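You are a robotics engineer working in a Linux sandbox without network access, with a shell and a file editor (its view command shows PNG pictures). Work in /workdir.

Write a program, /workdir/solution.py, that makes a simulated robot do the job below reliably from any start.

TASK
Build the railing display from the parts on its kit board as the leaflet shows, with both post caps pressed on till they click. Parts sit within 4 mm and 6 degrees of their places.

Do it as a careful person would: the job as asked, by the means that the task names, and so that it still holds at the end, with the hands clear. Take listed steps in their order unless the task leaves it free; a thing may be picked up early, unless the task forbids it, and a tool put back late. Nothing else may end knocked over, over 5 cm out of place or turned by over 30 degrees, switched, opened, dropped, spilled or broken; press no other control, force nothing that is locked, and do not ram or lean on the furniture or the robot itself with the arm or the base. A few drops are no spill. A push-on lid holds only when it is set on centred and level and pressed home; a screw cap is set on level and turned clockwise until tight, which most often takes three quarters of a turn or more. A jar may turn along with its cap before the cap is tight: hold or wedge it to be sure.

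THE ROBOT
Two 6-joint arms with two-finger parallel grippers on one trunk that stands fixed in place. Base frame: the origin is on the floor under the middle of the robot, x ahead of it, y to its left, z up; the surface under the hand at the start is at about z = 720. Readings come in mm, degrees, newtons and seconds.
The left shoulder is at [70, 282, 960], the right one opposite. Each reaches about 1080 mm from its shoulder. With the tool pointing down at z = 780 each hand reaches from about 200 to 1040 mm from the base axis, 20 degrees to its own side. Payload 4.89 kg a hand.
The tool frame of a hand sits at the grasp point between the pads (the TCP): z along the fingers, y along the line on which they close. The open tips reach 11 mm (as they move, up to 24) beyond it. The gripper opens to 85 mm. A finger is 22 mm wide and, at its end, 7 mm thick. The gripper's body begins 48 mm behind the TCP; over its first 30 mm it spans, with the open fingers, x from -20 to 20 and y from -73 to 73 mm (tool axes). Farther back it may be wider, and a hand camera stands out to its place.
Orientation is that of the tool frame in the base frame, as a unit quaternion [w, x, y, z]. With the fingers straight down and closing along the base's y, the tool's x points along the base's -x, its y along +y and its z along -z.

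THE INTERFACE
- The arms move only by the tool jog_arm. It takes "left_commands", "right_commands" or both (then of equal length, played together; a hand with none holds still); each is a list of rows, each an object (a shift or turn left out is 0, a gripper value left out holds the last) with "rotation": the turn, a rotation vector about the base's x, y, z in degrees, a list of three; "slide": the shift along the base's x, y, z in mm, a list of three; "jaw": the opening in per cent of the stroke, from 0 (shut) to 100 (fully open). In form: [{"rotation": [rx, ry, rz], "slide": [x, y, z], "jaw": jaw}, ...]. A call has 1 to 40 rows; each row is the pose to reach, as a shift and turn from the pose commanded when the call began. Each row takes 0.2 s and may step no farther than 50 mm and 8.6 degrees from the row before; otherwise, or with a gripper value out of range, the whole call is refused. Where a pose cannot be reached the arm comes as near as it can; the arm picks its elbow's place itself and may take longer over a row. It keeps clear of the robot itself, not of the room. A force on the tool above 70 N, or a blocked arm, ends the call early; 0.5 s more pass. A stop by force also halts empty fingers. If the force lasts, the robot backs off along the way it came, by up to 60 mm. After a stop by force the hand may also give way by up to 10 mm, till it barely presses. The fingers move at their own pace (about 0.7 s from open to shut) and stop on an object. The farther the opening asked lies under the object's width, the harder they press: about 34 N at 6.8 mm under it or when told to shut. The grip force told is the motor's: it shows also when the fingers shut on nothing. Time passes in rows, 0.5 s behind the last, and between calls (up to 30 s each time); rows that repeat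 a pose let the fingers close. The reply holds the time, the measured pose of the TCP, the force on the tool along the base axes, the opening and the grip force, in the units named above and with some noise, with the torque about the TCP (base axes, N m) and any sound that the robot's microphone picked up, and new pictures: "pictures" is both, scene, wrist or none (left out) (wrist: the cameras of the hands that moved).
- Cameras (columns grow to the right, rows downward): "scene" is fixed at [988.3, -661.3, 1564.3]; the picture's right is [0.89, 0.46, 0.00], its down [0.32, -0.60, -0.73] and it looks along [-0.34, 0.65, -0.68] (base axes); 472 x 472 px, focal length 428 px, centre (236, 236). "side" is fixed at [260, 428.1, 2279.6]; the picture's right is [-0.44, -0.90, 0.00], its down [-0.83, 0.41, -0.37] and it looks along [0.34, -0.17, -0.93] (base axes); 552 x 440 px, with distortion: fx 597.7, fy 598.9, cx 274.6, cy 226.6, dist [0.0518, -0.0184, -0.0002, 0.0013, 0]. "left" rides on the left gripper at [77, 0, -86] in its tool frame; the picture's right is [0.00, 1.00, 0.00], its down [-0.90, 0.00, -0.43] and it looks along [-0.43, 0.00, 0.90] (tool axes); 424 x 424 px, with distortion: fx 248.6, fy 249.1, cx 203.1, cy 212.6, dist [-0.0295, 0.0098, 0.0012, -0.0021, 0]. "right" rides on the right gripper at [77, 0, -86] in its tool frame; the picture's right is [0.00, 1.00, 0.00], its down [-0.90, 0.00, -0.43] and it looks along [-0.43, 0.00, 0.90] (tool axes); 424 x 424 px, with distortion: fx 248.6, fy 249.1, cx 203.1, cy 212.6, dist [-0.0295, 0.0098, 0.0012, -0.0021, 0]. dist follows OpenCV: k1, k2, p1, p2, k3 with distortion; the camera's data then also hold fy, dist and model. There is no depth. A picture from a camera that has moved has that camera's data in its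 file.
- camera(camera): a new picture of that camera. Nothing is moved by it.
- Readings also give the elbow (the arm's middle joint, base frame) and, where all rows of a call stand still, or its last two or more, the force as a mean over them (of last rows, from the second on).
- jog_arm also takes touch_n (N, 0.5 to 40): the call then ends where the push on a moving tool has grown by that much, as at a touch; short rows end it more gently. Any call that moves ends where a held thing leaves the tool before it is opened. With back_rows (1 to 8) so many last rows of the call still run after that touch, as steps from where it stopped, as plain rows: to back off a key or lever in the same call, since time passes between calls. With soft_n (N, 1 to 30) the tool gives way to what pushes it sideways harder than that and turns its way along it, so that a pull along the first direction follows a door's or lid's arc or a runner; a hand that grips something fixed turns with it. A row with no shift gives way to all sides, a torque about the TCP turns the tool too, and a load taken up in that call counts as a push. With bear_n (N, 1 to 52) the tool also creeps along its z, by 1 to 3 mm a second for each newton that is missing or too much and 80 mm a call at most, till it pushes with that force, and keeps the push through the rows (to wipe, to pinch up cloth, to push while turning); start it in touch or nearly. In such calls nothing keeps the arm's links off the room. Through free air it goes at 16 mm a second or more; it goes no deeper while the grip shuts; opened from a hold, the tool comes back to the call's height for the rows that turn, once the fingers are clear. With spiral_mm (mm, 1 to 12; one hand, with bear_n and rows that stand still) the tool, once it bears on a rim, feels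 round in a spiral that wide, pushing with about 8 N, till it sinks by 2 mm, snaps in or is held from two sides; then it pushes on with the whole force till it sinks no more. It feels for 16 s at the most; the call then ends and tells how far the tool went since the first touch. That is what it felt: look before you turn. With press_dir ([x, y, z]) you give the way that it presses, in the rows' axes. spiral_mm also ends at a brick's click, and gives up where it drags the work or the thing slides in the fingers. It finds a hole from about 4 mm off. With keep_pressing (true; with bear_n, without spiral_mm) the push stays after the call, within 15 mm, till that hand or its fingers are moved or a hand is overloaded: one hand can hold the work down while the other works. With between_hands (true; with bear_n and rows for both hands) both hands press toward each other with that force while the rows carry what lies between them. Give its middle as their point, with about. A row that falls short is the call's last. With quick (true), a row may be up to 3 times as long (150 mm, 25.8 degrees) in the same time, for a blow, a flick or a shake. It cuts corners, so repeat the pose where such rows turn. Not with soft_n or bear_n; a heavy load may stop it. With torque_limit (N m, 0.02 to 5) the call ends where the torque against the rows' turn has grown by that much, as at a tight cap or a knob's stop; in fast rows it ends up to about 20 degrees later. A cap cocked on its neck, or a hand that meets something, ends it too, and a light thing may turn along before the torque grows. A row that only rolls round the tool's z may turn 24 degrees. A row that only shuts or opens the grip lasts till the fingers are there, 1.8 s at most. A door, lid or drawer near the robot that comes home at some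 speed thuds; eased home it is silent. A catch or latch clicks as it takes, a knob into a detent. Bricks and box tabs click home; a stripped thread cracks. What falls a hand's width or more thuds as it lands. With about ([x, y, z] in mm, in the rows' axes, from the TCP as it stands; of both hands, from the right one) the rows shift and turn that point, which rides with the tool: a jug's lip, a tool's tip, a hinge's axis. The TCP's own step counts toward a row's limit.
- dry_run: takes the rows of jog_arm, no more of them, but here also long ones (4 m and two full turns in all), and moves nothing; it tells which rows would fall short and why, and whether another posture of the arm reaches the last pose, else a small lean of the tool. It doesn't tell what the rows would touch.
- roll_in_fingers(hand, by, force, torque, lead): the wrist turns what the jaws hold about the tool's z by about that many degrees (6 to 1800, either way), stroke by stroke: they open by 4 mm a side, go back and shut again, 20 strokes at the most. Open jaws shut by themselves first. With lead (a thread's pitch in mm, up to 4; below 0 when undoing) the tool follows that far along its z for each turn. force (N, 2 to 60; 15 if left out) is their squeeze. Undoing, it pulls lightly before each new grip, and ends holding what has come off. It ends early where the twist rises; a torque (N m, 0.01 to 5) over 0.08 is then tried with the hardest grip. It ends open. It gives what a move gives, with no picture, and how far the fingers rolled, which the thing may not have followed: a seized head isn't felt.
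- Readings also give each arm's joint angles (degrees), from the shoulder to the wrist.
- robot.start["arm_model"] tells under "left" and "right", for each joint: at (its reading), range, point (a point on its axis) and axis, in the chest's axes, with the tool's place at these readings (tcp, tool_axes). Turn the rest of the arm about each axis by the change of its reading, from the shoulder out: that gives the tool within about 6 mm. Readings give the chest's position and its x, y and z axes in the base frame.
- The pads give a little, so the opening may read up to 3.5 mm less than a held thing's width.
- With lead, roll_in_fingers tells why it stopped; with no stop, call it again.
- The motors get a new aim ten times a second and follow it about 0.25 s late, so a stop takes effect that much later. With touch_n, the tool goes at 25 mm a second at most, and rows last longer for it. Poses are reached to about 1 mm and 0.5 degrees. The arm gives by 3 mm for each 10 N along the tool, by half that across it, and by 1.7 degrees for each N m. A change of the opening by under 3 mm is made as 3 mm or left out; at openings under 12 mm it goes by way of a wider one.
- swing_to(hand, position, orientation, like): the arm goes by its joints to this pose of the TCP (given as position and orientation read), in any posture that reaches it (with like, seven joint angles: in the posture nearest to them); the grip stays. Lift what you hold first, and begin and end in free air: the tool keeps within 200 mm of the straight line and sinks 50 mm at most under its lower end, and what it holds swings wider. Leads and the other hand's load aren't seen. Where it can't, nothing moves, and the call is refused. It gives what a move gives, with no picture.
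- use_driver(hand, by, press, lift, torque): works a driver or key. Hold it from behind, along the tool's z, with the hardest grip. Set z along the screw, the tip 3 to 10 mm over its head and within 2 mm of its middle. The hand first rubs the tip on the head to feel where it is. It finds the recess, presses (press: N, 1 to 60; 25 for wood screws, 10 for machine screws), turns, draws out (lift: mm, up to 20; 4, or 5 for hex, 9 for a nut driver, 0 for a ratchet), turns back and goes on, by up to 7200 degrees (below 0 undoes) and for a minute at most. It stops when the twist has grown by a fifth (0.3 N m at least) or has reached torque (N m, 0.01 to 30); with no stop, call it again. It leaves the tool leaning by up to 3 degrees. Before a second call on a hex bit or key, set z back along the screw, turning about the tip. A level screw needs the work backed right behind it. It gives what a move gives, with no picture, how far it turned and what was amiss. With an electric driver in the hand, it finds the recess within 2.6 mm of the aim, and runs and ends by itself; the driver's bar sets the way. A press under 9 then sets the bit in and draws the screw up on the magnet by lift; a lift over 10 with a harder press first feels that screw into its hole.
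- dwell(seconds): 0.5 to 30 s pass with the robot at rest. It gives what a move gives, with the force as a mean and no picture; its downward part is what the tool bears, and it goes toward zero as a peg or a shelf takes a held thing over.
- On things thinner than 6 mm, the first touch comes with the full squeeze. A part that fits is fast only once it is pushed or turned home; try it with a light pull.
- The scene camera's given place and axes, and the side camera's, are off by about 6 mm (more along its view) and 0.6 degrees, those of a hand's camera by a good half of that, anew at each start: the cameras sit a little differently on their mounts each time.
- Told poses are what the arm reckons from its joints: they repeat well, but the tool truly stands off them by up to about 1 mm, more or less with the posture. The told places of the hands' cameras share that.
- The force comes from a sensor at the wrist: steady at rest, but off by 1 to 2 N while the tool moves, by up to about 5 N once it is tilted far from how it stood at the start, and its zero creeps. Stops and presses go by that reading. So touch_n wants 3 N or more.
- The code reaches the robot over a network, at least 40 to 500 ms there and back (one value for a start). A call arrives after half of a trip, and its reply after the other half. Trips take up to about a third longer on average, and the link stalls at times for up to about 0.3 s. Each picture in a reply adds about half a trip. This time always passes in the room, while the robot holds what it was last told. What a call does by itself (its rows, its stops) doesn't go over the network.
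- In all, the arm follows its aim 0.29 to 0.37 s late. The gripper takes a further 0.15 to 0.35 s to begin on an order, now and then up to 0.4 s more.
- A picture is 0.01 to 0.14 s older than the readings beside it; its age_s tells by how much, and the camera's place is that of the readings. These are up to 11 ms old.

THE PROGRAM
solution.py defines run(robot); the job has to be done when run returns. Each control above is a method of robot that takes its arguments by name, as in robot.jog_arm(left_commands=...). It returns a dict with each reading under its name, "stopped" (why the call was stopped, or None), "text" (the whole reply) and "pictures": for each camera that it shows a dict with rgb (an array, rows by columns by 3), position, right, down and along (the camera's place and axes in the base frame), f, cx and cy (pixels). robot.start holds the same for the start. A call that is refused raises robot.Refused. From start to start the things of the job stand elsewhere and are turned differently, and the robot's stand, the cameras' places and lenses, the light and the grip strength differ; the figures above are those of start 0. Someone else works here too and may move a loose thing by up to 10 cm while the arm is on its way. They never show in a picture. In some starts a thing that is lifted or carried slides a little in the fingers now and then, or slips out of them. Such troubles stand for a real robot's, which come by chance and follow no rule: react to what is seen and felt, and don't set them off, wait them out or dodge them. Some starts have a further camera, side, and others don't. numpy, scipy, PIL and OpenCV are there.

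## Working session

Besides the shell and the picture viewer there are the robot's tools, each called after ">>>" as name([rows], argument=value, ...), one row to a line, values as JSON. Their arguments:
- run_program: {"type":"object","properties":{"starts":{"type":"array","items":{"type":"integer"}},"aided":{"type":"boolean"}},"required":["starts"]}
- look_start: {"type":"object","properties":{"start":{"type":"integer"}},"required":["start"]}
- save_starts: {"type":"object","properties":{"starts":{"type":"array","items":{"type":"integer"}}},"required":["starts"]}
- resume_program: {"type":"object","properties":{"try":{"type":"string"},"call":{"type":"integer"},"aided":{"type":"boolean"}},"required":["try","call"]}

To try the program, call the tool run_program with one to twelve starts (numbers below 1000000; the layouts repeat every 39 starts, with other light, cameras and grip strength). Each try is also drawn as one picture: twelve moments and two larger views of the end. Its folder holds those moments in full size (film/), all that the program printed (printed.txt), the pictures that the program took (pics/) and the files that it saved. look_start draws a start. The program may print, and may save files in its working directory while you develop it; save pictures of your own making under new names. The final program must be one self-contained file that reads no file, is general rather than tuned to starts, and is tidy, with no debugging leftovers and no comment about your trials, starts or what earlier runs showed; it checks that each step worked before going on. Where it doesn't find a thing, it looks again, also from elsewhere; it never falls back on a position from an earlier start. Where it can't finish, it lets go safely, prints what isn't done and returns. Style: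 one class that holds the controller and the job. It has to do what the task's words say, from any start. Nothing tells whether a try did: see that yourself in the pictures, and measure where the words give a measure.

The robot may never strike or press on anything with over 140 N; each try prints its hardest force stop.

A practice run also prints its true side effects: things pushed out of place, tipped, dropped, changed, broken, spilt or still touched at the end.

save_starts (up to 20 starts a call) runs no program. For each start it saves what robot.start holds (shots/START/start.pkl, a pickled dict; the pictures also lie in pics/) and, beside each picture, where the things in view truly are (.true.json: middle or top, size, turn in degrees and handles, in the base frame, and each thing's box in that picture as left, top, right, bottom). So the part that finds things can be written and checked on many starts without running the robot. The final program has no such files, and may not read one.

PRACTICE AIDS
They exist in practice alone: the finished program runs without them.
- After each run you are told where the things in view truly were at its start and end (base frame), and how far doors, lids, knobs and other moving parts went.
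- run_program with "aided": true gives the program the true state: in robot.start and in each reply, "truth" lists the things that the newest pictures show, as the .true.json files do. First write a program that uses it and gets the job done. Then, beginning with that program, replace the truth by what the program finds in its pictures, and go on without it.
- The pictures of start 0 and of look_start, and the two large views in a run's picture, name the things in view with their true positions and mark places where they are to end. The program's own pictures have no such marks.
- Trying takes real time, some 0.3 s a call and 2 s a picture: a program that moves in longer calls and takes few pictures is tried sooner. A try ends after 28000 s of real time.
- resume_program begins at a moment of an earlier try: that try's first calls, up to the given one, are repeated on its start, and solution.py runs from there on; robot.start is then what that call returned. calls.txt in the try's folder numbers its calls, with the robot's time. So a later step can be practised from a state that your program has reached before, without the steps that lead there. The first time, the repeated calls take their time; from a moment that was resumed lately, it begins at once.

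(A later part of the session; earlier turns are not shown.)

```bash
cd /workdir && ls && wc -l src/*.py dev/*.py && cat src/a_geometry.py src/b_parts.py
```

```text
build.py
dev
pics
res.sh
runs
shots
solution.py
src
start0
sub.py
surv
tools.py
v
   268 src/a_geometry.py
   181 src/b_parts.py
   250 src/c_vision.py
   246 src/d_search.py
   289 src/e_plan.py
   541 src/f_job.py
    35 dev/colstat.py
    38 dev/ctl.py
    93 dev/dbg.py
    35 dev/kin.py
    18 dev/m1.py
    32 dev/m2.py
    22 dev/m3.py
    29 dev/m4.py
   100 dev/meas.py
    35 dev/pt.py
    23 dev/replay.py
    14 dev/show.py
    60 dev/sim.py
    36 dev/st.py
    48 dev/sv.py
    33 dev/vt.py
  2426 total
"""Builds the railing display from the parts on its kit board.

The hand cameras are calibrated on the kit itself and every part is found by fitting the
edges of its model to the pictures.  A planner picks the hand, the grasp and, where one
hand can't do it alone, a hand-over or a place to set the part down.  Each part is measured
again in the fingers, lowered by touch and then checked in a new picture.

Lengths are in mm and angles in degrees.  A pose is a 4 x 4 matrix.  "Site" axes have their
origin under the middle of the display's base, x away from the robot and y along the base.
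"""
from functools import lru_cache
from itertools import product
from types import SimpleNamespace as Record

import cv2
import numpy as np
from scipy.sparse.csgraph import dijkstra
from scipy.spatial.transform import Rotation

# ---------------------------------------------------------------------------- poses

DOWN = np.diag([-1.0, 1.0, -1.0])
UP = np.array([0.0, 0.0, 1.0])
norm = np.linalg.norm


def rot(axis, degrees):
    """Rotation matrices about the x, y or z axis."""
    angle = np.radians(np.asarray(degrees, float))
    i = "xyz".index(axis)
    j, k = (i + 1) % 3, (i + 2) % 3
    turn = np.zeros(angle.shape + (3, 3))
    turn[..., i, i] = 1
    turn[..., j, j] = turn[..., k, k] = np.cos(angle)
    turn[..., k, j] = np.sin(angle)
    turn[..., j, k] = -np.sin(angle)
    return turn


def pose(place=(0, 0, 0), turn=np.eye(3)):
    place, turn = np.asarray(place, float), np.asarray(turn, float)
    frame = np.zeros(np.broadcast_shapes(place.shape[:-1], turn.shape[:-2]) + (4, 4))
    frame[..., :3, :3], frame[..., :3, 3], frame[..., 3, 3] = turn, place, 1
    return frame


def inverse(frame):
    back = np.swapaxes(frame[..., :3, :3], -1, -2)
    return pose(-(back @ frame[..., :3, 3:])[..., 0], back)


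def apply(frame, points):
    return np.asarray(points, float) @ frame[:3, :3].T + frame[:3, 3]


def unit(vectors):
    return vectors / (norm(vectors, axis=-1, keepdims=True) + 1e-12)


def nudge(frame, twist, pivot):
    """The pose after a turn about the pivot (twist[3:]) and a shift (twist[:3])."""
    turn = Rotation.from_rotvec(twist[3:], degrees=True).as_matrix()
    return pose(pivot - turn @ pivot + twist[:3], turn) @ frame


def twist_between(start, end, point=(0, 0, 0)):
    """How a point that rides on a pose shifts, and how the pose turns, from start to end."""
    turn = Rotation.from_matrix(end[:3, :3] @ start[:3, :3].T).as_rotvec(degrees=True)
    return np.r_[apply(end, point) - apply(start, point), turn]


def straight(start, end, step):
    """Poses on the straight way to the end, at most step mm and 6 degrees apart."""
    twist = twist_between(start, end)
    count = int(max(norm(twist[:3]) / step, norm(twist[3:]) / 6)) + 1
    return np.array([nudge(start, twist * (i + 1) / count, start[:3, 3]) for i in range(count)])


def angle_between(a, b):
    return np.degrees(np.arccos(np.clip(np.sum(unit(a) * unit(b), -1), -1, 1)))


# ---------------------------------------------------------------------------- solids
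# A solid is a box with rounded edges, kept as one row of 16 numbers:
# its axes (9), its middle (3), its half sizes (3) and the radius that is added all round.


def solid(middle, half, turn=np.eye(3), radius=0.0):
    middle, turn = np.asarray(middle, float), np.asarray(turn, float)
    row = np.zeros(np.broadcast_shapes(middle.shape[:-1], turn.shape[:-2]) + (16,))
    row[..., :9] = turn.reshape(turn.shape[:-2] + (9,))
    row[..., 9:12], row[..., 12:15], row[..., 15] = middle, half, radius
    return row


def block(low, high):
    return solid(np.add(low, high) / 2, np.abs(np.subtract(high, low)) / 2)


def capsule(start, end, radius):
    axis = unit(end - start)
    side = unit(np.cross(axis, [0.31, 0.53, 0.79]))
    half = norm(end - start, axis=-1, keepdims=True) / 2 * UP
    return solid((start + end) / 2, half, np.stack([side, np.cross(axis, side), axis], -1), radius)


def unpack(solids):
    axes = solids[..., :9].reshape(solids.shape[:-1] + (3, 3))
    return axes, solids[..., 9:12], solids[..., 12:15], solids[..., 15]


def placed(frames, solids):
    """The solids moved to one pose, or to each of many."""
    axes, middle, half, radius = unpack(solids)
    turn = frames[..., None, :3, :3]
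    middle = (turn @ middle[..., None])[..., 0] + frames[..., None, :3, 3]
    return solid(middle, half, turn @ axes, radius)


def padded(solids, room):
    return solids + room * np.eye(16)[15]


def separation(first, second):
    """Gaps between pairs of solids along their best separating axis; negative on overlap."""
    axes_a, middle_a, a, radius_a = unpack(first)
    axes_b, middle_b, b, radius_b = unpack(second)
    turn = np.swapaxes(axes_a, 1, 2) @ axes_b
    size = np.abs(turn)
    shift = np.einsum("nij,ni->nj", axes_a, middle_b - middle_a)
    faces_a = np.abs(shift) - a - np.einsum("nij,nj->ni", size, b)
    faces_b = np.abs(np.einsum("nij,ni->nj", turn, shift)) - b - np.einsum("nij,ni->nj", size, a)
    i, j = [1, 2, 0], [2, 0, 1]
    across = (np.abs(shift[:, j, None] * turn[:, i] - shift[:, i, None] * turn[:, j])
              - a[:, i, None] * size[:, j] - a[:, j, None] * size[:, i]
              - b[:, None, i] * size[:, :, j] - b[:, None, j] * size[:, :, i])
    length = np.sqrt(np.maximum(1 - turn ** 2, 1e-9))
    edges = np.where(length > 0.03, across / length, -np.inf).max((1, 2))
    return np.maximum(np.maximum(faces_a.max(1), faces_b.max(1)), edges) - radius_a - radius_b


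def bounds(solids):
    axes, middle, half, radius = unpack(solids)
    reach = (np.abs(axes) @ half[..., None])[..., 0] + radius[..., None]
    return middle - reach, middle + reach


def gaps(bodies, obstacles, limit=40.0):
    """For poses x solids: how far each solid is from the nearest obstacle, up to the limit."""
    flat = bodies.reshape(-1, 16)
    result = np.full(len(flat), limit)
    if len(flat) and len(obstacles):
        (low, high), (their_low, their_high) = bounds(flat), bounds(obstacles)
        near = np.ones((len(flat), len(obstacles)), bool)
        for k in range(3):
            near &= low[:, None, k] < their_high[:, k] + limit
            near &= high[:, None, k] > their_low[:, k] - limit
        rows, columns = np.nonzero(near)
        for start in range(0, len(rows), 20000):
            i, j = rows[start:start + 20000], columns[start:start + 20000]
            np.minimum.at(result, i, separation(flat[i], obstacles[j]))
    return result.reshape(bodies.shape[:-1])


def hidden(points, eye, solids, inset=0.3):
    """Which points have a solid between them and the eye."""
    if not len(points):
        return np.zeros(0, bool)
    axes, middle, half, radius = unpack(solids)
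    half = half + 0.9 * radius[:, None] - inset
    centre = points.mean(0)
    sight = capsule(eye, centre, norm(points - centre, axis=1).max())
    near = separation(np.broadcast_to(sight, solids.shape), solid(middle, half, axes)) < 0
    axes, middle, half = axes[near], middle[near], half[near, None]
    start = (points - middle[:, None]) @ axes
    way = (eye - points) @ axes + 1e-9
    first, second = (-half - start) / way, (half - start) / way
    enter = np.maximum(np.minimum(first, second).max(2), 0)
    leave = np.minimum(np.maximum(first, second).min(2), 0.95)
    return (enter < leave).any(0)


# ---------------------------------------------------------------------------- the robot

HANDS = ("left", "right")
OTHER = {"left": "right", "right": "left"}
MIRROR = {"left": np.diag([1.0, -1.0, 1.0, 1.0]), "right": np.eye(4)}
SHOULDER = np.array([60.0, -420.0, 960.0])
UPPER_ARM, FOREARM, SIDE_STEP, WRIST, TOOL = 425.0, 392.0, 134.0, 100.0, 242.0
JOINT_LOW = np.array([-120.0, -50.0, 16.0, -55.0, 22.0, -170.0])
JOINT_HIGH = np.array([120.0, 100.0, 150.0, 260.0, 158.0, 170.0])
CAMERA_PLACE, CAMERA_SLANT = np.array([77.0, 0.0, -86.0]), 25.5
STROKE = 85.0


def arm_points(joints):
    """Shoulder, elbow, three wrist points and the tool's turn for the right arm's joints."""
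    swing, lift, elbow, nod, tilt, roll = np.moveaxis(np.asarray(joints, float), -1, 0)
    plane, pitch = rot("z", swing), lift + elbow - nod
    shoulder = SHOULDER + 0 * plane[..., 0]
    middle = shoulder + UPPER_ARM * (plane @ rot("y", lift))[..., 2]
    first = middle + FOREARM * (plane @ rot("y", lift + elbow))[..., 2]
    second = first + SIDE_STEP * plane[..., 1]
    wrist = plane @ rot("y", pitch)
    turn = wrist @ rot("x", 90 - tilt) @ DOWN @ rot("z", roll)
    return shoulder, middle, first, second, second + WRIST * wrist[..., 0], turn


def tool_pose(hand, joints):
    *_, wrist, turn = arm_points(joints)
    return MIRROR[hand] @ pose(wrist + TOOL * turn[..., 2], turn) @ MIRROR[hand]


def solve_arm(hand, tools):
    """Joint angles for tool poses, and by how many degrees they stay inside their limits."""
    tools = MIRROR[hand] @ tools @ MIRROR[hand]
    x, y, z = np.moveaxis(tools[..., :3, 3] - TOOL * tools[..., :3, 2] - SHOULDER, -1, 0)
    radius = np.maximum(np.hypot(x, y), SIDE_STEP)
    swing = np.arctan2(y, x) - np.arcsin(SIDE_STEP / radius)
    turn = rot("z", -np.degrees(swing)) @ tools[..., :3, :3] @ DOWN
    pitch = np.arctan2(turn[..., 0, 2], turn[..., 2, 2])
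    tilt = np.arccos(np.clip(-turn[..., 1, 2], -1, 1))
    roll = -np.arctan2(turn[..., 1, 0], turn[..., 1, 1])
    out = np.sqrt(radius ** 2 - SIDE_STEP ** 2) - WRIST * np.cos(pitch)
    up = z + WRIST * np.sin(pitch)
    bend = (out ** 2 + up ** 2 - UPPER_ARM ** 2 - FOREARM ** 2) / (2 * UPPER_ARM * FOREARM)
    elbow = np.arccos(np.clip(bend, -1, 1))
    lift = np.arctan2(out, up) - np.arctan2(FOREARM * np.sin(elbow), UPPER_ARM + FOREARM * np.cos(elbow))
    joints = np.degrees(np.stack([swing, lift, elbow, lift + elbow - pitch, tilt, roll], -1))
    return joints, joint_room(joints)


def joint_room(joints):
    return np.minimum(joints - JOINT_LOW, JOINT_HIGH - joints).min(-1)


def fingertip(opening):
    """How far the tips reach beyond the TCP: they swing forward as they close."""
    return np.sqrt(57.15 ** 2 - (opening / 2 - 5) ** 2) - 32.1


def gripper_solids(narrow, wide):
    """Two fingers that sweep between two openings, then their links, the palm and the camera."""
    tip, rear = fingertip(narrow), fingertip(wide)
    fingers, links = [], []
    for side in (1, -1):
        inner, outer = side * narrow / 2, side * wide / 2
        fingers.append(block((-11, inner, rear - 38), (11, outer + side * 13, tip)))
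        for start, end, width, thickness in (
                ((side * 12.7, -76), (outer + side * 8, rear - 41), 19.5, 7),
                ((side * 61, -64 - wide / 4), (outer + side * 21, rear - 43), 14, 10)):
            along = np.r_[0, np.subtract(end, start)]
            links.append(solid(np.r_[0, np.add(start, end) / 2], (width, thickness, norm(along) / 2 + 4),
                               rot("x", -np.degrees(np.arctan2(along[1], along[2])))))
    body = [block((-19, -42, -102), (19, 42, -48)), block((-56, -20, -120), (-30, 20, -81)),
            solid((82.5, 0, -98), (14, 15, 13), rot("y", -CAMERA_SLANT)),
            solid((55, 0, -115), (20, 6, 5), rot("y", -CAMERA_SLANT)),
            solid((0, 0, -200), (0, 0, 68), radius=41)]
    return np.array(fingers + links + body)


def link_solids(hand, joints):
    """Capsules round the wrist, the forearm and the upper arm."""
    shoulder, elbow, first, second, third, _ = (
        point * np.diag(MIRROR[hand])[:3] for point in arm_points(joints))
    side, ahead = unit(second - first), unit(third - second)
    return np.stack([capsule(second - 25 * ahead, third, 46), capsule(first - 25 * side, second, 50),
                     capsule(elbow, first, 52), capsule(shoulder + 138 * side, elbow + 138 * side, 68)], -2)
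from a_geometry import *  # BUILD


# ---------------------------------------------------------------------------- the kit


def ring(half_x, half_y, z, centre=(0, 0)):
    return np.array([(centre[0] + i * half_x, centre[1] + j * half_y, z)
                     for i, j in ((1, -1), (1, 1), (-1, 1), (-1, -1))], float)


def circle(radius, z, centre=(0, 0), count=20):
    return rot("z", np.arange(count) * 360 / count)[:, :, 0] * radius + (*centre, z)


def loft(rings, colour, spacing=6.0):
    """Sample points on the edges of a surface that is stretched over rings.

    The first and the last ring only close the surface.  Each sample holds its place, its
    edge's direction, the ways across both faces that meet there, whether the edge shows
    only as an outline, and its colour.
    """
    samples = []
    count = len(rings[0])

    def edge(start, end, one, other, smooth):
        pieces = int(np.clip(round(norm(end - start) / spacing), 1, 24))
        for share in (np.arange(pieces) + 0.5) / pieces:
            samples.append(np.r_[start + share * (end - start), unit(end - start), one, other, smooth, colour])

    for k, i in product(range(1, len(rings) - 1), range(count)):
        here, above, below, j = rings[k], rings[k + 1], rings[k - 1], (i + 1) % count
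        middle = here[i] + here[j]
        edge(here[i], here[j], (above[i] + above[j] - middle) / 2, (below[i] + below[j] - middle) / 2, False)
        if k < len(rings) - 2 and abs(above[i, 2] - here[i, 2]) > 3:
            edge(above[i], here[i], here[j] - here[i], here[i - 1] - here[i], count > 4)
    return np.array(samples)


def stack(levels, colour, centre=(0, 0), outline=ring, spacing=6.0):
    """The edges of a closed body from its cross sections (half sizes, then height)."""
    rings = [outline(*level, centre) for level in levels]
    lid = [np.roll(rings[k], len(rings[k]) // 2, 0) for k in (0, -1)]
    return loft([lid[0], *rings, lid[1]], colour, spacing)


def tube(outer, inner, height, colour):
    rings = [ring(inner, inner, 0), ring(outer, outer, 0), ring(outer, outer, height), ring(inner, inner, height)]
    walls = [placed(pose(turn=rot("z", turn)), block((inner, -outer, 0), (outer, outer, height))[None])[0]
             for turn in (0, 90, 180, 270)]
    return loft(rings + rings[:2], colour), walls


def hole(radius, wall, z, depth, colour, centre=(0, 0)):
    return loft([circle(radius + wall, z, centre), circle(radius, z, centre), circle(radius, z - depth, centre)], colour)


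def turns(count, flip_height=None):
    """Poses that map a body onto itself: turns about z and, if given a height, end over end."""
    spins = pose(turn=rot("z", np.arange(count) * 360 / count))
    if flip_height is None:
        return spins
    return np.concatenate([spins, spins @ pose((0, 0, flip_height), rot("x", 180))])


def shape(name, colour, size, edges, solids, symmetry, shade=None, **more):
    """A model.  Its origin is under its middle; shade stands in for solids in sight tests."""
    edges = np.concatenate(edges)
    return Record(name=name, colour=colour, size=np.array(size, float), middle=np.array([0, 0, size[2] / 2]),
                  points=edges[:, :3], tangents=edges[:, 3:6], across=edges[:, 6:12].reshape(-1, 2, 3),
                  smooth=edges[:, 12] > 0, colours=edges[:, 13].astype(int), solids=np.array(solids),
                  shade=np.array(solids if shade is None else shade), symmetry=symmetry, **more)


WHITE, BLACK, CEDAR, SILVER, WALNUT, PINE = range(6)
PLATE, POST_TOP, POST_Y, HOLE_PITCH = 28.0, 138.0, 170.0, 47.0
BOARD_THICKNESS, BOARD_MIDDLE, BOARD_HALF = 11.0, np.array([-45.0, 0.0]), np.array([155.0, 500.0])
RACK_MIDDLE = np.array([-55.0, -370.0])
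HOLES = HOLE_PITCH * np.arange(-2, 3)


def base_shape():
    edges = [stack([(70, 220, 0), (70, 220, PLATE)], WALNUT),
             stack([(4.9, PLATE), (4.9, PLATE + 10), (2.8, PLATE + 14)], SILVER, outline=circle)[::2]]
    solids = [block((-70, -220, 0), (70, 220, PLATE)), block((-4, -4, PLATE), (4, 4, PLATE + 14))]
    shade = solids[:1]
    for y in (POST_Y, -POST_Y):
        edges.append(stack([(24.3, 24.3, PLATE), (24.3, 24.3, POST_TOP - 4), (20.3, 20.3, POST_TOP)], SILVER, (0, y)))
        solids.append(block((-24.3, y - 24.3, PLATE), (24.3, y + 24.3, POST_TOP)))
        shade.append(block((-24.3, y - 24.3, PLATE), (24.3, y + 24.3, POST_TOP - 4)))
    board = stack([(*BOARD_HALF, -BOARD_THICKNESS), (*BOARD_HALF, 0)], PINE, BOARD_MIDDLE)
    fixed = [block((*BOARD_MIDDLE - BOARD_HALF, -BOARD_THICKNESS), (*BOARD_MIDDLE + BOARD_HALF, 0)),
             block((*RACK_MIDDLE - (19, 118), 0), (*RACK_MIDDLE + (19, 118), 30))]
    return shape("base", WALNUT, (140, 440, PLATE), edges + [board], solids + fixed, turns(1), shade + fixed)


def collar_shape():
    edges, walls = tube(37, 29.7, 18, WHITE)
    return shape("collar", WHITE, (74, 74, 18), [edges], walls, turns(4))


def sleeve_shape():
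    edges, walls = tube(28, 25, 220, WHITE)
    edges, brackets = [edges], []
    for z in (41, 171):
        for y, half, height in ((0, 15.8, 4), (17.8, 2, 18), (-17.8, 2, 18)):
            edges.append(stack([(9, half, z), (9, half, z + height)], BLACK, (37, y), spacing=4))
            brackets.append(block((28, y - half, z), (46, y + half, z + height)))
    return shape("sleeve", WHITE, (56, 56, 220), edges, walls + brackets, turns(1))


def support_shape():
    rings = [circle(5.5, 0), circle(11.8, 0), circle(11.8, 45), circle(5.5, 45)]
    edges = loft(rings + rings[:2], WHITE, 4)
    edges = edges[(edges[:, 12] == 0) | (norm(edges[:, :2], axis=1) > 6)]
    return shape("support", WHITE, (23.6, 23.6, 45), [edges], [block((-11, -11, 0), (11, 11, 45))],
                 turns(24, 45), [block((-8, -8, 0), (8, 8, 45))])


def rail_shape(name, colour, height, through):
    edges = [stack([(140.5, 15, 0), (140.5, 15, height)], colour)]
    holes = np.concatenate([hole(8.6, 6, height, 20, colour, (x, 0)) for x in HOLES])
    edges.append(holes)
    if through:
        under = holes.copy()
        under[:, :12] *= np.tile([1, -1, -1], 4)
        under[:, 2] += height
        edges.append(under)
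    return shape(name, colour, (281, 30, height), edges, [block((-140.5, -15, 0), (140.5, 15, height))], turns(2))


def baluster_shape():
    edges = stack([(6.3, 0), (7.7, 3), (7.7, 143), (6.3, 146)], BLACK, outline=circle)
    from_middle = np.abs(edges[:, 2] - 73)
    edges = edges[(edges[:, 12] > 0) & (from_middle < 70) | (from_middle > 72.9)]
    return shape("baluster", BLACK, (15.6, 15.6, 146), [edges], [block((-7.5, -7.5, 0), (7.5, 7.5, 146))],
                 turns(24, 146), [block((-4.5, -4.5, 0), (4.5, 4.5, 146))])


def hand_rail_shape():
    edges = [stack([(140.5, 24, 12), (140.5, 24, 23), (137.5, 21, 26)], CEDAR)]
    solids = [block((-140.5, -24, 12), (140.5, 24, 26))]
    for y in (19.9, -19.9):
        flange = stack([(119, 4.1, 0), (119, 4.1, 12)], CEDAR, (0, y))
        edges.append(flange[flange[:, 2] < 11.9])
        solids.append(block((-119, y - 4.1, 0), (119, y + 4.1, 12)))
    slab = edges[0]
    slab[:, 12] = slab[:, 2] > 24
    edges[0] = slab[(slab[:, 2] > 22) | (np.abs(slab[:, 0]) > 119)]
    shade = [block((-140.5, -24, 12), (140.5, 24, 23)), *solids[1:]]
    return shape("hand rail", CEDAR, (281, 48, 26), edges, solids, turns(2), shade)


def cap_shape():
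    edges = stack([(21, 21, 0), (24.4, 24.4, 4), (24.4, 24.4, 10), (30, 30, 10), (30, 30, 20.5), (16, 16, 34)],
                  BLACK, spacing=5)
    core = [block((-30, -30, 10), (30, 30, 20.5)), block((-24.4, -24.4, 4), (24.4, 24.4, 10))]
    return shape("cap", BLACK, (60, 60, 34), [edges], core + [block((-22, -22, 0), (22, 22, 34))], turns(4),
                 core + [block((-16, -16, 0), (16, 16, 34))])


def leaflet_shape():
    """The sheet on its stand, in axes along the sheet."""
    solids = [block((0, -210, -2), (8, 210, 310)), block((0, -210, 60), (40, 210, 310)), block((0, -210, 150), (90, 210, 310))]
    return shape("leaflet", WHITE, (1, 420, 308), [stack([(0.3, 210, 0), (0.3, 210, 308)], WHITE)], solids, turns(1))


BASE, COLLAR, SLEEVE, SUPPORT = base_shape(), collar_shape(), sleeve_shape(), support_shape()
BOTTOM_RAIL, GUIDE_RAIL = rail_shape("bottom rail", WHITE, 30, False), rail_shape("guide rail", SILVER, 22, True)
BALUSTER, HAND_RAIL, CAP, LEAFLET = baluster_shape(), hand_rail_shape(), cap_shape(), leaflet_shape()
POSTS = BASE.shade[1:3]

# The furniture round the kit, in site axes.
TABLE_LOW, TABLE_HIGH = np.array([-230.0, -615.0]), np.array([327.0, 617.0])
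ROOM = np.array([
    block((*TABLE_LOW, -700), (*TABLE_HIGH, -BOARD_THICKNESS)),
    block((338, -1500, -700), (500, 1000, 1500)),                  # wall behind
    block((-1500, 668, -700), (500, 900, 1500)),                   # wall on the left
    block((-1500, 640, -700), (-35, 900, 1500)),                   # door
    block((-286, -1500, -700), (327, -618, 149)),                  # workbench
    block((-363, -863, 100), (-113, -663, 260))])                  # vice
```

```bash
cd /workdir && cat src/c_vision.py
```

```text
from b_parts import *  # BUILD


# ---------------------------------------------------------------------------- pictures

TABLE_Z = 720.0
PINE_TINT = np.array([4.8, 0.23, 0.40])
OPPONENTS = np.array([[0.33, 0.34, 0.33], [0.8, 0.0, -0.8], [0.5, -1.0, 0.5]], np.float32)
COARSE_TO_FINE, FINE = (9, 6, 4, 3, 2, 2), (4, 3, 2, 2)

# Standard deviations of a pose before it is fitted: three shifts, then three turns.
LOOSE = np.array([15, 15, 8, 12, 12, 12.0])
RESTING = np.array([10, 10, 0.3, 0.05, 0.05, 10.0])
NEARLY = np.array([0.8, 0.8, 0.6, 0.1, 0.1, 0.2])
FIXED = np.array([0.1, 0.1, 0.1, 0.01, 0.01, 0.02])
ARM_ERROR = np.array([0.7, 0.7, 0.5, 0.06, 0.06, 0.06])
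MOUNT_ERROR = np.array([4, 4, 4, 0.5, 0.5, 0.5])


def make_thing(model, frame, holder=None):
    return Record(shape=model, pose=frame, holder=holder, seated=False, support=0.0, tint=0.0, seen=0.0)


def make_view(picture, hand, mount, robot):
    """A picture with its camera, the mount's correction and the robot's solids at that time."""
    left, _, right = np.linalg.svd(np.array([picture["right"], picture["down"], picture["along"]]).T)
    rgb = picture["rgb"].astype(np.float32)
    logs = np.log(cv2.GaussianBlur(rgb, (0, 0), 0.9) + 2)
    return Record(
        hand=hand, mount=mount, robot=robot, told=pose(picture["position"], left @ right), drift=np.eye(4),
        focus=np.array([picture["f"], picture.get("fy", picture["f"])]),
        centre=np.array([picture["cx"], picture["cy"]]), lens=np.array(picture.get("dist", np.zeros(5))),
        size=np.array(rgb.shape[1::-1]), shades=cv2.GaussianBlur(255 * (rgb / 255) ** 0.8 @ OPPONENTS.T, (0, 0), 0.6),
        tints=np.dstack([logs[..., 1], logs[..., 0] - logs[..., 1], logs[..., 1] - logs[..., 2]]),
        pine=PINE_TINT, classes=None)


def camera_pose(view):
    return view.drift @ view.told @ view.mount.pose


def project(view, camera, points):
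    """Pixels of points, and whether they fall inside the picture."""
    local = (points - camera[:3, 3]) @ camera[:3, :3]
    depth = np.maximum(local[..., 2], 5)
    x, y = local[..., 0] / depth, local[..., 1] / depth
    square = np.minimum(x * x + y * y, 2.5)
    k1, k2, p1, p2, k3 = view.lens
    bulge = 1 + square * (k1 + square * (k2 + square * k3))
    pixels = np.stack([x * bulge + 2 * p1 * x * y + p2 * (square + 2 * x * x),
                       y * bulge + 2 * p2 * x * y + p1 * (square + 2 * y * y)], -1) * view.focus + view.centre
    return pixels, (depth > 20) & (pixels > 4).all(-1) & (pixels < view.size - 5).all(-1)


def sample(image, pixels, method=cv2.INTER_LINEAR):
    pixels = pixels.astype(np.float32)
    return cv2.remap(image, pixels[..., 0], pixels[..., 1], method, borderMode=cv2.BORDER_REPLICATE)


def balance(view, site, scenery, fallback):
    """Takes the kit board's colour in this picture as the reference for all other colours."""
    grid = np.array(list(product(np.linspace(-0.9, 0.9, 14), np.linspace(-0.97, 0.97, 40))))
    points = apply(site, np.c_[BOARD_MIDDLE + BOARD_HALF * grid, np.ones(len(grid))])
    camera = camera_pose(view)
    pixels, inside = project(view, camera, points)
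    inside[inside] = ~hidden(points[inside], camera[:3, 3], np.concatenate([scenery, view.robot]))
    view.pine, view.classes = fallback, None
    if inside.sum() >= 25:
        view.pine = np.median(sample(view.tints, pixels[None, inside])[0], 0)


def colour_classes(view):
    """How well each pixel goes with each of the kit's colours, from 0 to 1."""
    if view.classes is None:
        light, red, yellow = np.moveaxis((view.tints - view.pine).astype(np.float32), -1, 0)

        def ramp(value, no, yes):
            return np.clip((value - no) / (yes - no), 0, 1)

        grey = ramp(red, 0.2, 0.1) * ramp(light, -1.2, -0.8)
        view.classes = [
            grey * ramp(yellow + 0.45 * red, -0.05, -0.17),
            ramp(light, -0.6, -1.0) * ramp(red - 0.3 * yellow, 0.38, 0.22),
            ramp(red + yellow, 0.35, 0.55) * ramp(red, 0.15, 0.28) * ramp(yellow, 0.0, 0.12),
            grey * ramp(yellow + 0.45 * red, -0.02, -0.12),
            ramp(red, 0.0, 0.1) * ramp(red, 0.42, 0.3) * ramp(yellow, -0.2, -0.08) * ramp(yellow, 0.35, 0.22)
            * ramp(light, -0.1, -0.3) * ramp(light, -1.3, -1.0),
            ramp(np.hypot(red, yellow), 0.22, 0.1) * ramp(light, -0.8, -0.4)]
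    return view.classes


def class_at(view, colours, pixels):
    """For rows of pixels, how well each row goes with the colour that is expected of it."""
    values = np.zeros(pixels.shape[:2], np.float32)
    for colour in np.unique(colours):
        values[colours == colour] = sample(colour_classes(view)[colour], pixels[colours == colour])
    return values


# ---------------------------------------------------------------------------- fitting models


def visible_edges(view, thing, scenery):
    """The edge samples of a thing that this view shows, with their weights and outward sides."""
    model, camera = thing.shape, camera_pose(view)
    local = inverse(thing.pose) @ camera
    pixels, shown = project(view, local, model.points)
    sight = local[:3, 3] - model.points
    distance = norm(sight, axis=1)
    normal = unit(np.cross(sight, model.tangents))
    widths = np.einsum("nij,nj->ni", model.across, normal) * (1, -1) * (view.focus[0] / distance)[:, None]
    facing = widths > 0
    outline = facing[:, 0] != facing[:, 1]
    shown &= np.where(model.smooth, outline, facing.any(1))
    shown &= np.abs(np.sum(sight * model.tangents, 1)) < 0.96 * distance
    index = np.nonzero(shown)[0]
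    solids = np.concatenate([placed(thing.pose, model.shade), scenery, view.robot])
    index = index[~hidden(apply(thing.pose, model.points[index]), camera[:3, 3], solids)]
    narrowest = np.where(facing, widths, np.inf).min(1)
    weight = np.where(model.smooth, 1.0, np.clip(narrowest / 3, 0.15, 1)) * np.where(outline, 1.0, 0.6)
    inward = np.where(facing[:, :1], normal, -normal)
    return Record(index=index, weight=weight[index], outline=outline[index], inward=inward[index])


def match_edges(view, thing, edges, reach):
    """Looks across each model edge for the picture's edge, up to reach pixels away."""
    model = thing.shape
    local = inverse(thing.pose) @ camera_pose(view)
    points = model.points[edges.index]
    pixels = project(view, local, points)[0]
    along = unit(project(view, local, points + 0.3 * model.tangents[edges.index])[0] - pixels)
    normal = along[:, ::-1] * (1, -1)
    normal *= np.sign(np.sum(normal * (project(view, local, points + 0.3 * edges.inward)[0] - pixels), 1))[:, None]
    steps = np.arange(-2 * reach - 4, 2 * reach + 5) / 2
    line = pixels[:, None] + normal[:, None] * steps[:, None]
    profile = sum(sample(view.shades, line + k * along[:, None], cv2.INTER_CUBIC) for k in (-1.5, 0, 1.5)) / 3
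    slope = norm(profile[:, 4:-2] - profile[:, 2:-4], axis=2)
    tint = class_at(view, model.colours[edges.index], line)
    inner, outer = tint[:, 8:], tint[:, :-8]
    likely = 0.5 + inner * np.where(edges.outline[:, None], 1.3 - outer, 0.5)
    middle, steps = slope[:, 1:-1], steps[4:-4]
    peak = (middle >= slope[:, :-2]) & (middle > slope[:, 2:]) & (middle > 2)
    merit = peak * np.sqrt(np.minimum(middle, 30)) * likely * np.exp(-0.5 * (steps / (0.6 * reach)) ** 2)
    rows, best = np.arange(len(points)), merit.argmax(1)
    before, top, after = slope[rows, best], slope[rows, best + 1], slope[rows, best + 2]
    offset = steps[best] + np.clip(0.25 * (before - after) / np.minimum(before - 2 * top + after, -1e-6), -0.3, 0.3)
    strength = np.where(peak[rows, best], np.minimum(top / 9, 1), 0)
    return Record(points=points, normal=normal, target=pixels + normal * offset[:, None], offset=offset,
                  weight=edges.weight * strength, tint=inner[:, 2 * reach])


def edge_equations(view, thing, match):
    """Misses in pixels, the points, and how each miss changes as its point moves."""
    camera = camera_pose(view)
    points = apply(thing.pose, match.points)
    local = (points - camera[:3, 3]) @ camera[:3, :3]
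    pull = match.normal * view.focus / local[:, 2:]
    pull = np.c_[pull, -np.sum(pull * local[:, :2], 1) / local[:, 2]] @ camera[:3, :3].T
    return np.sum((project(view, camera, points)[0] - match.target) * match.normal, 1), points, pull


def unknown(owner, field, sigma, pivot, axes=np.eye(3)):
    """A pose to be fitted, with how far it may be from its present value along the given axes."""
    start = getattr(owner, field)
    scale = np.kron(np.eye(2), axes.T) / sigma[:, None]
    return Record(owner=owner, field=field, start=start, pivot=np.asarray(pivot, float), belief=scale.T @ scale)


def free_pose(thing, sigma, axes=np.eye(3), pivot=None):
    item = unknown(thing, "pose", sigma, thing.shape.middle if pivot is None else pivot, axes)
    if thing.shape.name in ("support", "baluster"):
        item.belief[3:, 3:] += 100 * np.outer(thing.pose[:3, 2], thing.pose[:3, 2])
    return item


def fit(views, things, unknowns, others, reaches=COARSE_TO_FINE):
    """Adjusts poses of things, drifts of views and camera mounts till models and pictures agree.

    The other things only hide what is behind them.  Leaves on each thing how well it fits.
    """
    slot = {id(item.owner): 6 * i for i, item in enumerate(unknowns)}
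    pairs = []
    for level, reach in enumerate(reaches):
        if level in (0, len(reaches) - 3):
            pairs = edge_pairs(views, things, others)
        matches = [match_edges(view, thing, edges, reach) for view, thing, edges in pairs]
        for _ in range(2):
            matrix, vector = np.zeros((6 * len(unknowns),) * 2), np.zeros(6 * len(unknowns))
            pivots = [apply(getattr(item.owner, item.field), item.pivot) for item in unknowns]
            for i, item in enumerate(unknowns):
                part = slice(6 * i, 6 * i + 6)
                matrix[part, part] = item.belief
                vector[part] = item.belief @ twist_between(item.start, getattr(item.owner, item.field), item.pivot)
            for (view, thing, _), match in zip(pairs, matches):
                miss, points, pull = edge_equations(view, thing, match)
                told = view.drift @ view.told
                movers = [(thing, points, pull), (view, points, -pull),
                          (view.mount, apply(inverse(told), points), -pull @ told[:3, :3])]
                columns, slopes = [], []
                for owner, where, way in movers:
                    if id(owner) in slot:
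                        first = slot[id(owner)]
                        columns += range(first, first + 6)
                        slopes += [way, np.radians(np.cross(where - pivots[first // 6], way))]
                if columns:
                    slopes = np.hstack(slopes)
                    weighted = slopes.T * (match.weight / (1 + (miss / (0.22 * reach)) ** 2))
                    matrix[np.ix_(columns, columns)] += weighted @ slopes
                    vector[columns] += weighted @ miss
            step = -np.linalg.solve(matrix, vector).reshape(-1, 6)
            for item, twist, pivot in zip(unknowns, step, pivots):
                setattr(item.owner, item.field, nudge(getattr(item.owner, item.field), twist, pivot))
    judge(pairs, things)


def solids_of(things, field="solids"):
    return np.concatenate([np.zeros((0, 16))] + [placed(thing.pose, getattr(thing.shape, field)) for thing in things])


def edge_pairs(views, things, others):
    pairs = []
    for thing in things:
        scenery = solids_of([other for other in [*things, *others] if other is not thing], "shade")
        for view in views:
            edges = visible_edges(view, thing, scenery)
            if len(edges.index) >= 6:
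                pairs.append((view, thing, edges))
    return pairs


def judge(pairs, things, slack=0.8):
    """Notes on each thing how much of it was seen, and how well edges and colours bear it out."""
    for thing in things:
        totals = np.zeros(3)
        for view, owner, edges in pairs:
            if owner is thing:
                match = match_edges(view, thing, edges, max(2, int(2 * slack)))
                totals += (edges.weight.sum(), match.weight @ np.exp(-0.5 * (match.offset / slack) ** 2),
                           edges.weight @ match.tint)
        thing.seen, (thing.support, thing.tint) = totals[0], totals[1:] / (totals[0] + 5)


def merit(thing):
    return thing.support * min(1.0, 0.4 + thing.tint)


def likeliest(rivals):
    """Of rival fits, the one with the most edges that are borne out nearly as well as the best one's."""
    par = 0.72 * max(map(merit, rivals))
    return max(rivals, key=lambda rival: (merit(rival) - par) * rival.seen)
```

```bash
cd /workdir && cat src/d_search.py
```

```text
from c_vision import *  # BUILD


# ---------------------------------------------------------------------------- finding the parts

CELL, LAYER, MARGIN = 4.0, 6.0, 64
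LEVELS = (PLATE, 0.0, -BOARD_THICKNESS)
TRUSTED = 0.47
MODELS = {model.name: model for model in
          (BASE, COLLAR, SLEEVE, SUPPORT, BOTTOM_RAIL, GUIDE_RAIL, BALUSTER, HAND_RAIL, CAP, LEAFLET)}


def pixel_weights(view, site, known):
    """Maps of the pixels that no known thing fills, and of those with only table or board behind."""
    camera = camera_pose(view)
    eye = camera[:3, 3]
    pixels = np.stack(np.meshgrid(*(np.arange(2, size, 4) for size in view.size)), -1)
    rays = np.dstack([(pixels - view.centre) / view.focus, np.ones(pixels.shape[:2])]) @ camera[:3, :3].T
    rays = (rays / np.maximum(-rays[..., 2:], 0.2)).reshape(-1, 3)
    ground = eye + rays * (eye[2] - site[2, 3] - 4)
    table = apply(inverse(site), ground + rays * (4 + BOARD_THICKNESS))[:, :2]
    plain = ((table > TABLE_LOW) & (table < TABLE_HIGH)).all(1) & ~hidden(ground, eye, placed(site, ROOM))
    clear = ~hidden(ground, eye, np.concatenate([known, view.robot]), -2.5)
    return [cv2.resize(mask.reshape(pixels.shape[:2]).astype(np.float32), tuple(view.size)) for mask in (clear, plain)]


def flat_grid(low, high):
    xs, ys = np.arange(low[0], high[0], CELL), np.arange(low[1], high[1], CELL)
    return np.stack([*np.meshgrid(xs, ys, indexing="ij"), np.zeros((len(xs), len(ys)))], -1)


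def ground_level(places):
    """The height of the base's plate, the board or the table under places in site axes."""
    return np.select([(np.abs(places[..., :2]) < BASE.size[:2] / 2).all(-1),
                      (np.abs(places[..., :2] - BOARD_MIDDLE) < BOARD_HALF).all(-1)], LEVELS[:2], LEVELS[2])


def colour_volume(views, weights, site, grid, colour):
    """A function that tells, for a layer above a flat grid, how surely the colour fills each cell."""
    images = [np.dstack([colour_classes(view)[colour] * clear * (0.4 + 0.6 * plain), clear])
              for view, (clear, plain) in zip(views, weights)]

    @lru_cache(maxsize=None)
    def layer(number):
        total = np.zeros(grid.shape[:2] + (2,), np.float32)
        for view, image in zip(views, images):
            pixels, inside = project(view, inverse(site) @ camera_pose(view), grid + number * LAYER * UP)
            total += sample(image, pixels) * inside[..., None]
        return np.pad(total[..., 0] / (total[..., 1] + 0.3), MARGIN)

    return layer


def resting(model, turn, level):
    """The pose with that turn, the middle over the origin and the lowest point at that level."""
    x, y, _ = turn @ model.middle
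    return pose((-x, -y, level - (model.points[model.colours == model.colour] @ turn.T)[:, 2].min()), turn)


def stances(model):
    """Groups of ways in which a part may stand, lie or lean, as far as its outline tells them apart."""
    def headings(first, last, step):
        return rot("z", np.arange(first, last, step))

    lying = rot("x", 90)
    groups = {"base": [headings(-45, 46, 5)], "collar": [headings(0, 90, 10)], "cap": [headings(0, 90, 15)],
              "support": [[np.eye(3)], headings(0, 180, 20) @ lying],
              "baluster": [[np.eye(3)], headings(0, 180, 5) @ lying],
              "sleeve": [headings(0, 90, 15), headings(0, 180, 5) @ lying,
                         [heading @ rot("x", lean) @ spin for heading in headings(-45, 46, 15)
                          for lean in (15, 23, 31, 39) for spin in headings(0, 90, 30)]]}
    return groups.get(model.name, [headings(0, 180, 3)])


def thinned(points, count):
    """So many of the points, spread evenly."""
    chosen, distance = [], np.full(len(points), np.inf)
    for _ in range(min(count, len(points))):
        chosen.append(distance.argmax())
        distance = np.minimum(distance, norm(points - points[chosen[-1]], axis=1))
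    return points[chosen]


@lru_cache(maxsize=None)
def templates(name):
    """For each stance of a part: the cells that it fills, and cells just beside it."""
    model = MODELS[name]
    own = model.colours == model.colour
    skin = np.concatenate([(model.points[own, None] + model.across[own] * share).reshape(-1, 3)
                           for share in (0.1, 0.3, 0.5)])
    body = thinned(skin, 130)
    ways = rot("z", np.arange(0, 360, 45))[:, :, 0]
    groups = []
    for group in stances(model):
        groups.append([])
        for turn in group:
            stance = resting(model, turn, 0)
            inside = apply(stance, body)
            beside = (inside[:, None] + 11 * ways).reshape(-1, 3)
            beside = beside[gaps(solid(beside, (0, 0, 0)), placed(stance, model.solids), 10) > 7]
            cells = [np.round(points / (CELL, CELL, LAYER)).astype(int) for points in (inside, thinned(beside, 110))]
            groups[-1].append((stance, *cells))
    return groups


def coarse_search(layer, grid, site, model, count):
    """The likeliest poses of a part in each group of stances, from the colour alone."""
    rows, columns = grid.shape[:2]
    ground = ground_level(grid) * (model is not BASE)

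    def mean(cells, level):
        total = np.zeros((rows, columns), np.float32)
        for i, j, k in cells + (MARGIN, MARGIN, round(level / LAYER)):
            total += layer(k)[i:i + rows, j:j + columns]
        return total / len(cells)

    found = []
    for group in templates(model.name):
        best, which = np.zeros((rows, columns), np.float32), np.zeros((rows, columns), int)
        for (number, (_, inside, beside)), level in product(enumerate(group), np.unique(ground)):
            score = (mean(inside, level) - 0.7 * mean(beside, level)) * (ground == level)
            which[score > best] = number
            best = np.maximum(best, score)
        for _ in range(count):
            cell = np.unravel_index(best.argmax(), best.shape)
            stance = group[which[cell]][0]
            if best[cell] > 0.08:
                found.append(site @ pose(grid[cell] + ground[cell] * UP) @ stance)
            best[(np.abs((grid - grid[cell]) @ stance[:3, :3]) < np.maximum(0.35 * model.size, 20)).all(2)] = 0
    return found


def look_alikes(model):
    """Poses, relative to a fitted one, in which the part has much the same outline."""
    if model is SLEEVE:
        return turns(4, model.size[2])
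    rolls = {"bottom rail": [0, 90, 180, 270], "hand rail": [0, 180], "guide rail": [0, 90],
             "cap": [0, 180]}.get(model.name, [0])
    return pose(model.middle, rot("x", rolls)) @ pose(-model.middle)


def middle_of(thing):
    return apply(thing.pose, thing.shape.middle)


def best_fit(views, model, frames, others, sigma=LOOSE, reaches=COARSE_TO_FINE):
    """Fits a model from each of several poses and gives the one that the pictures bear out best."""
    rivals = [make_thing(model, frame) for frame in frames]
    for rival in rivals:
        fit(views, [rival], [free_pose(rival, sigma)], others, reaches)
    return likeliest(rivals)


def settled(views, thing, site, others):
    """A part that was found nearly flat on the board or the table, put exactly flat on it."""
    local = inverse(site) @ thing.pose
    axis = np.abs(local[2, :3]).argmax()
    normal = local[:3, axis] * np.sign(local[2, axis])
    x, y, _ = apply(local, thing.shape.middle)
    turn = Rotation.from_rotvec(np.cross(normal, UP)).as_matrix() @ local[:3, :3]
    lowest = apply(local, thing.shape.points)[:, 2].min()
    level = min(LEVELS, key=lambda height: abs(height - lowest))
    if angle_between(normal, UP) > 5 or abs(level - lowest) > 5:
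        return thing
    flat = best_fit(views, thing.shape, [site @ pose((x, y, 0)) @ resting(thing.shape, turn, level)], others, RESTING, FINE)
    return flat if flat.support > 0.93 * thing.support else thing


def refined(views, thing, site, others):
    """The best of the poses next to a fitted one: shifted or rolled a little, then its look-alikes."""
    model = thing.shape
    axis = model.size.argmax() if model.size.max() > 100 else 2
    for _ in range(2):
        if thing.support < 0.75:
            twists = [np.eye(6)[axis] * shift for shift in (0, -14, 14)] + [np.eye(6)[3 + axis] * turn for turn in (-20, 20)]
            thing = best_fit(views, model, [thing.pose @ nudge(np.eye(4), twist, model.middle) for twist in twists], others)
    thing = best_fit(views, model, thing.pose @ look_alikes(model), others, LOOSE, FINE)
    return settled(views, thing, site, others)


def clash(thing, site, others):
    """How far a part, as fitted, reaches into other things; negative where it floats clear of all."""
    if any(norm(middle_of(other) - middle_of(thing)) < 0.5 * np.median(thing.shape.size) for other in others):
        return np.inf
    return -gaps(placed(thing.pose, thing.shape.solids), np.concatenate([placed(site, ROOM), solids_of(others)])).min()


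def candidates(model, count, views, weights, site, grid, others):
    """Fitted poses for a part that is neither inside other things nor in the air."""
    layer = colour_volume(views, weights, site, grid, model.colour)
    rough = [frame for frame in coarse_search(layer, grid, site, model, count + 2)
             if clash(make_thing(model, frame), site, others) < 25]
    found, distinct = [], []
    for thing in sorted((best_fit(views, model, [frame], others) for frame in rough), key=merit, reverse=True):
        if len(distinct) < count and merit(thing) > 0.12 and clash(thing, site, others + distinct) < 20:
            thing = refined(views, thing, site, others + distinct)
            if merit(thing) > TRUSTED and abs(clash(thing, site, others + distinct)) < 6 and thing.seen > 30:
                found.append(thing)
                distinct += [thing] * (merit(thing) > 0.6)
    return found


def search(models, views, site, others, low=TABLE_LOW - 20, high=TABLE_HIGH):
    """Looks for a list of parts in a stretch of the table; what is found is masked for the next round."""
    wanted, found, grid = [model.name for model in models], [], flat_grid(low, high)
    for demand in (0.65, 0.55, TRUSTED):
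        known = np.concatenate([placed(site, POSTS), solids_of(others[1:] + found, "shade")])
        weights = [pixel_weights(view, site, known) for view in views]
        rivals = [thing for name in dict.fromkeys(wanted)
                  for thing in candidates(MODELS[name], wanted.count(name), views, weights, site, grid, others + found)]
        for thing in sorted(rivals, key=merit, reverse=True):
            if thing.shape.name in wanted and merit(thing) > demand and clash(thing, site, others + found) < 6:
                wanted.remove(thing.shape.name)
                found.append(thing)
        if not wanted:
            break
    return found


def search_leaflet(views, site, others):
    """The leaflet, which leans back on its stand somewhere behind the board."""
    frames = [site @ pose((x, y, -7), rot("y", 30)) for x in (135, 170) for y in range(-400, 460, 20)]
    leaflet = best_fit(views, LEAFLET, frames, others, np.array([12, 12, 1, 0.1, 1, 4]))
    return [leaflet] if merit(leaflet) > TRUSTED and leaflet.seen > 30 else []


def search_base(views):
    """The display's base: its dark plate gives the rough place, which is then shifted and turned."""
    def fitted(frame):
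        base = make_thing(BASE, frame)
        drifts = [unknown(view, "drift", MOUNT_ERROR, view.told[:3, 3]) for view in views]
        fit(views, [base], [free_pose(base, RESTING * (4, 4, 4, 1, 1, 1)), *drifts], [], (14, 12, 9, 6, 4, 3, 3))
        for item in drifts:
            item.owner.drift = item.start
        return base

    level = pose((0, 0, TABLE_Z + BOARD_THICKNESS))
    weights = [(pixel_weights(view, level, view.robot)[0], 1.0) for view in views]
    grid = flat_grid((450, -500), (1250, 900))
    rough = coarse_search(colour_volume(views, weights, level, grid, WALNUT), grid, level, BASE, 4)
    best = max(map(fitted, rough), key=merit, default=make_thing(BASE, level))
    shifts, spins = pose(np.outer(np.arange(-125, 126, 25), (0, 1, 0))), pose(turn=rot("z", np.arange(-15, 16, 3)))
    for changes in (shifts, spins, shifts, spins):
        if best.support < 0.66:
            best = max(map(fitted, best.pose @ changes), key=merit)
    return best
```

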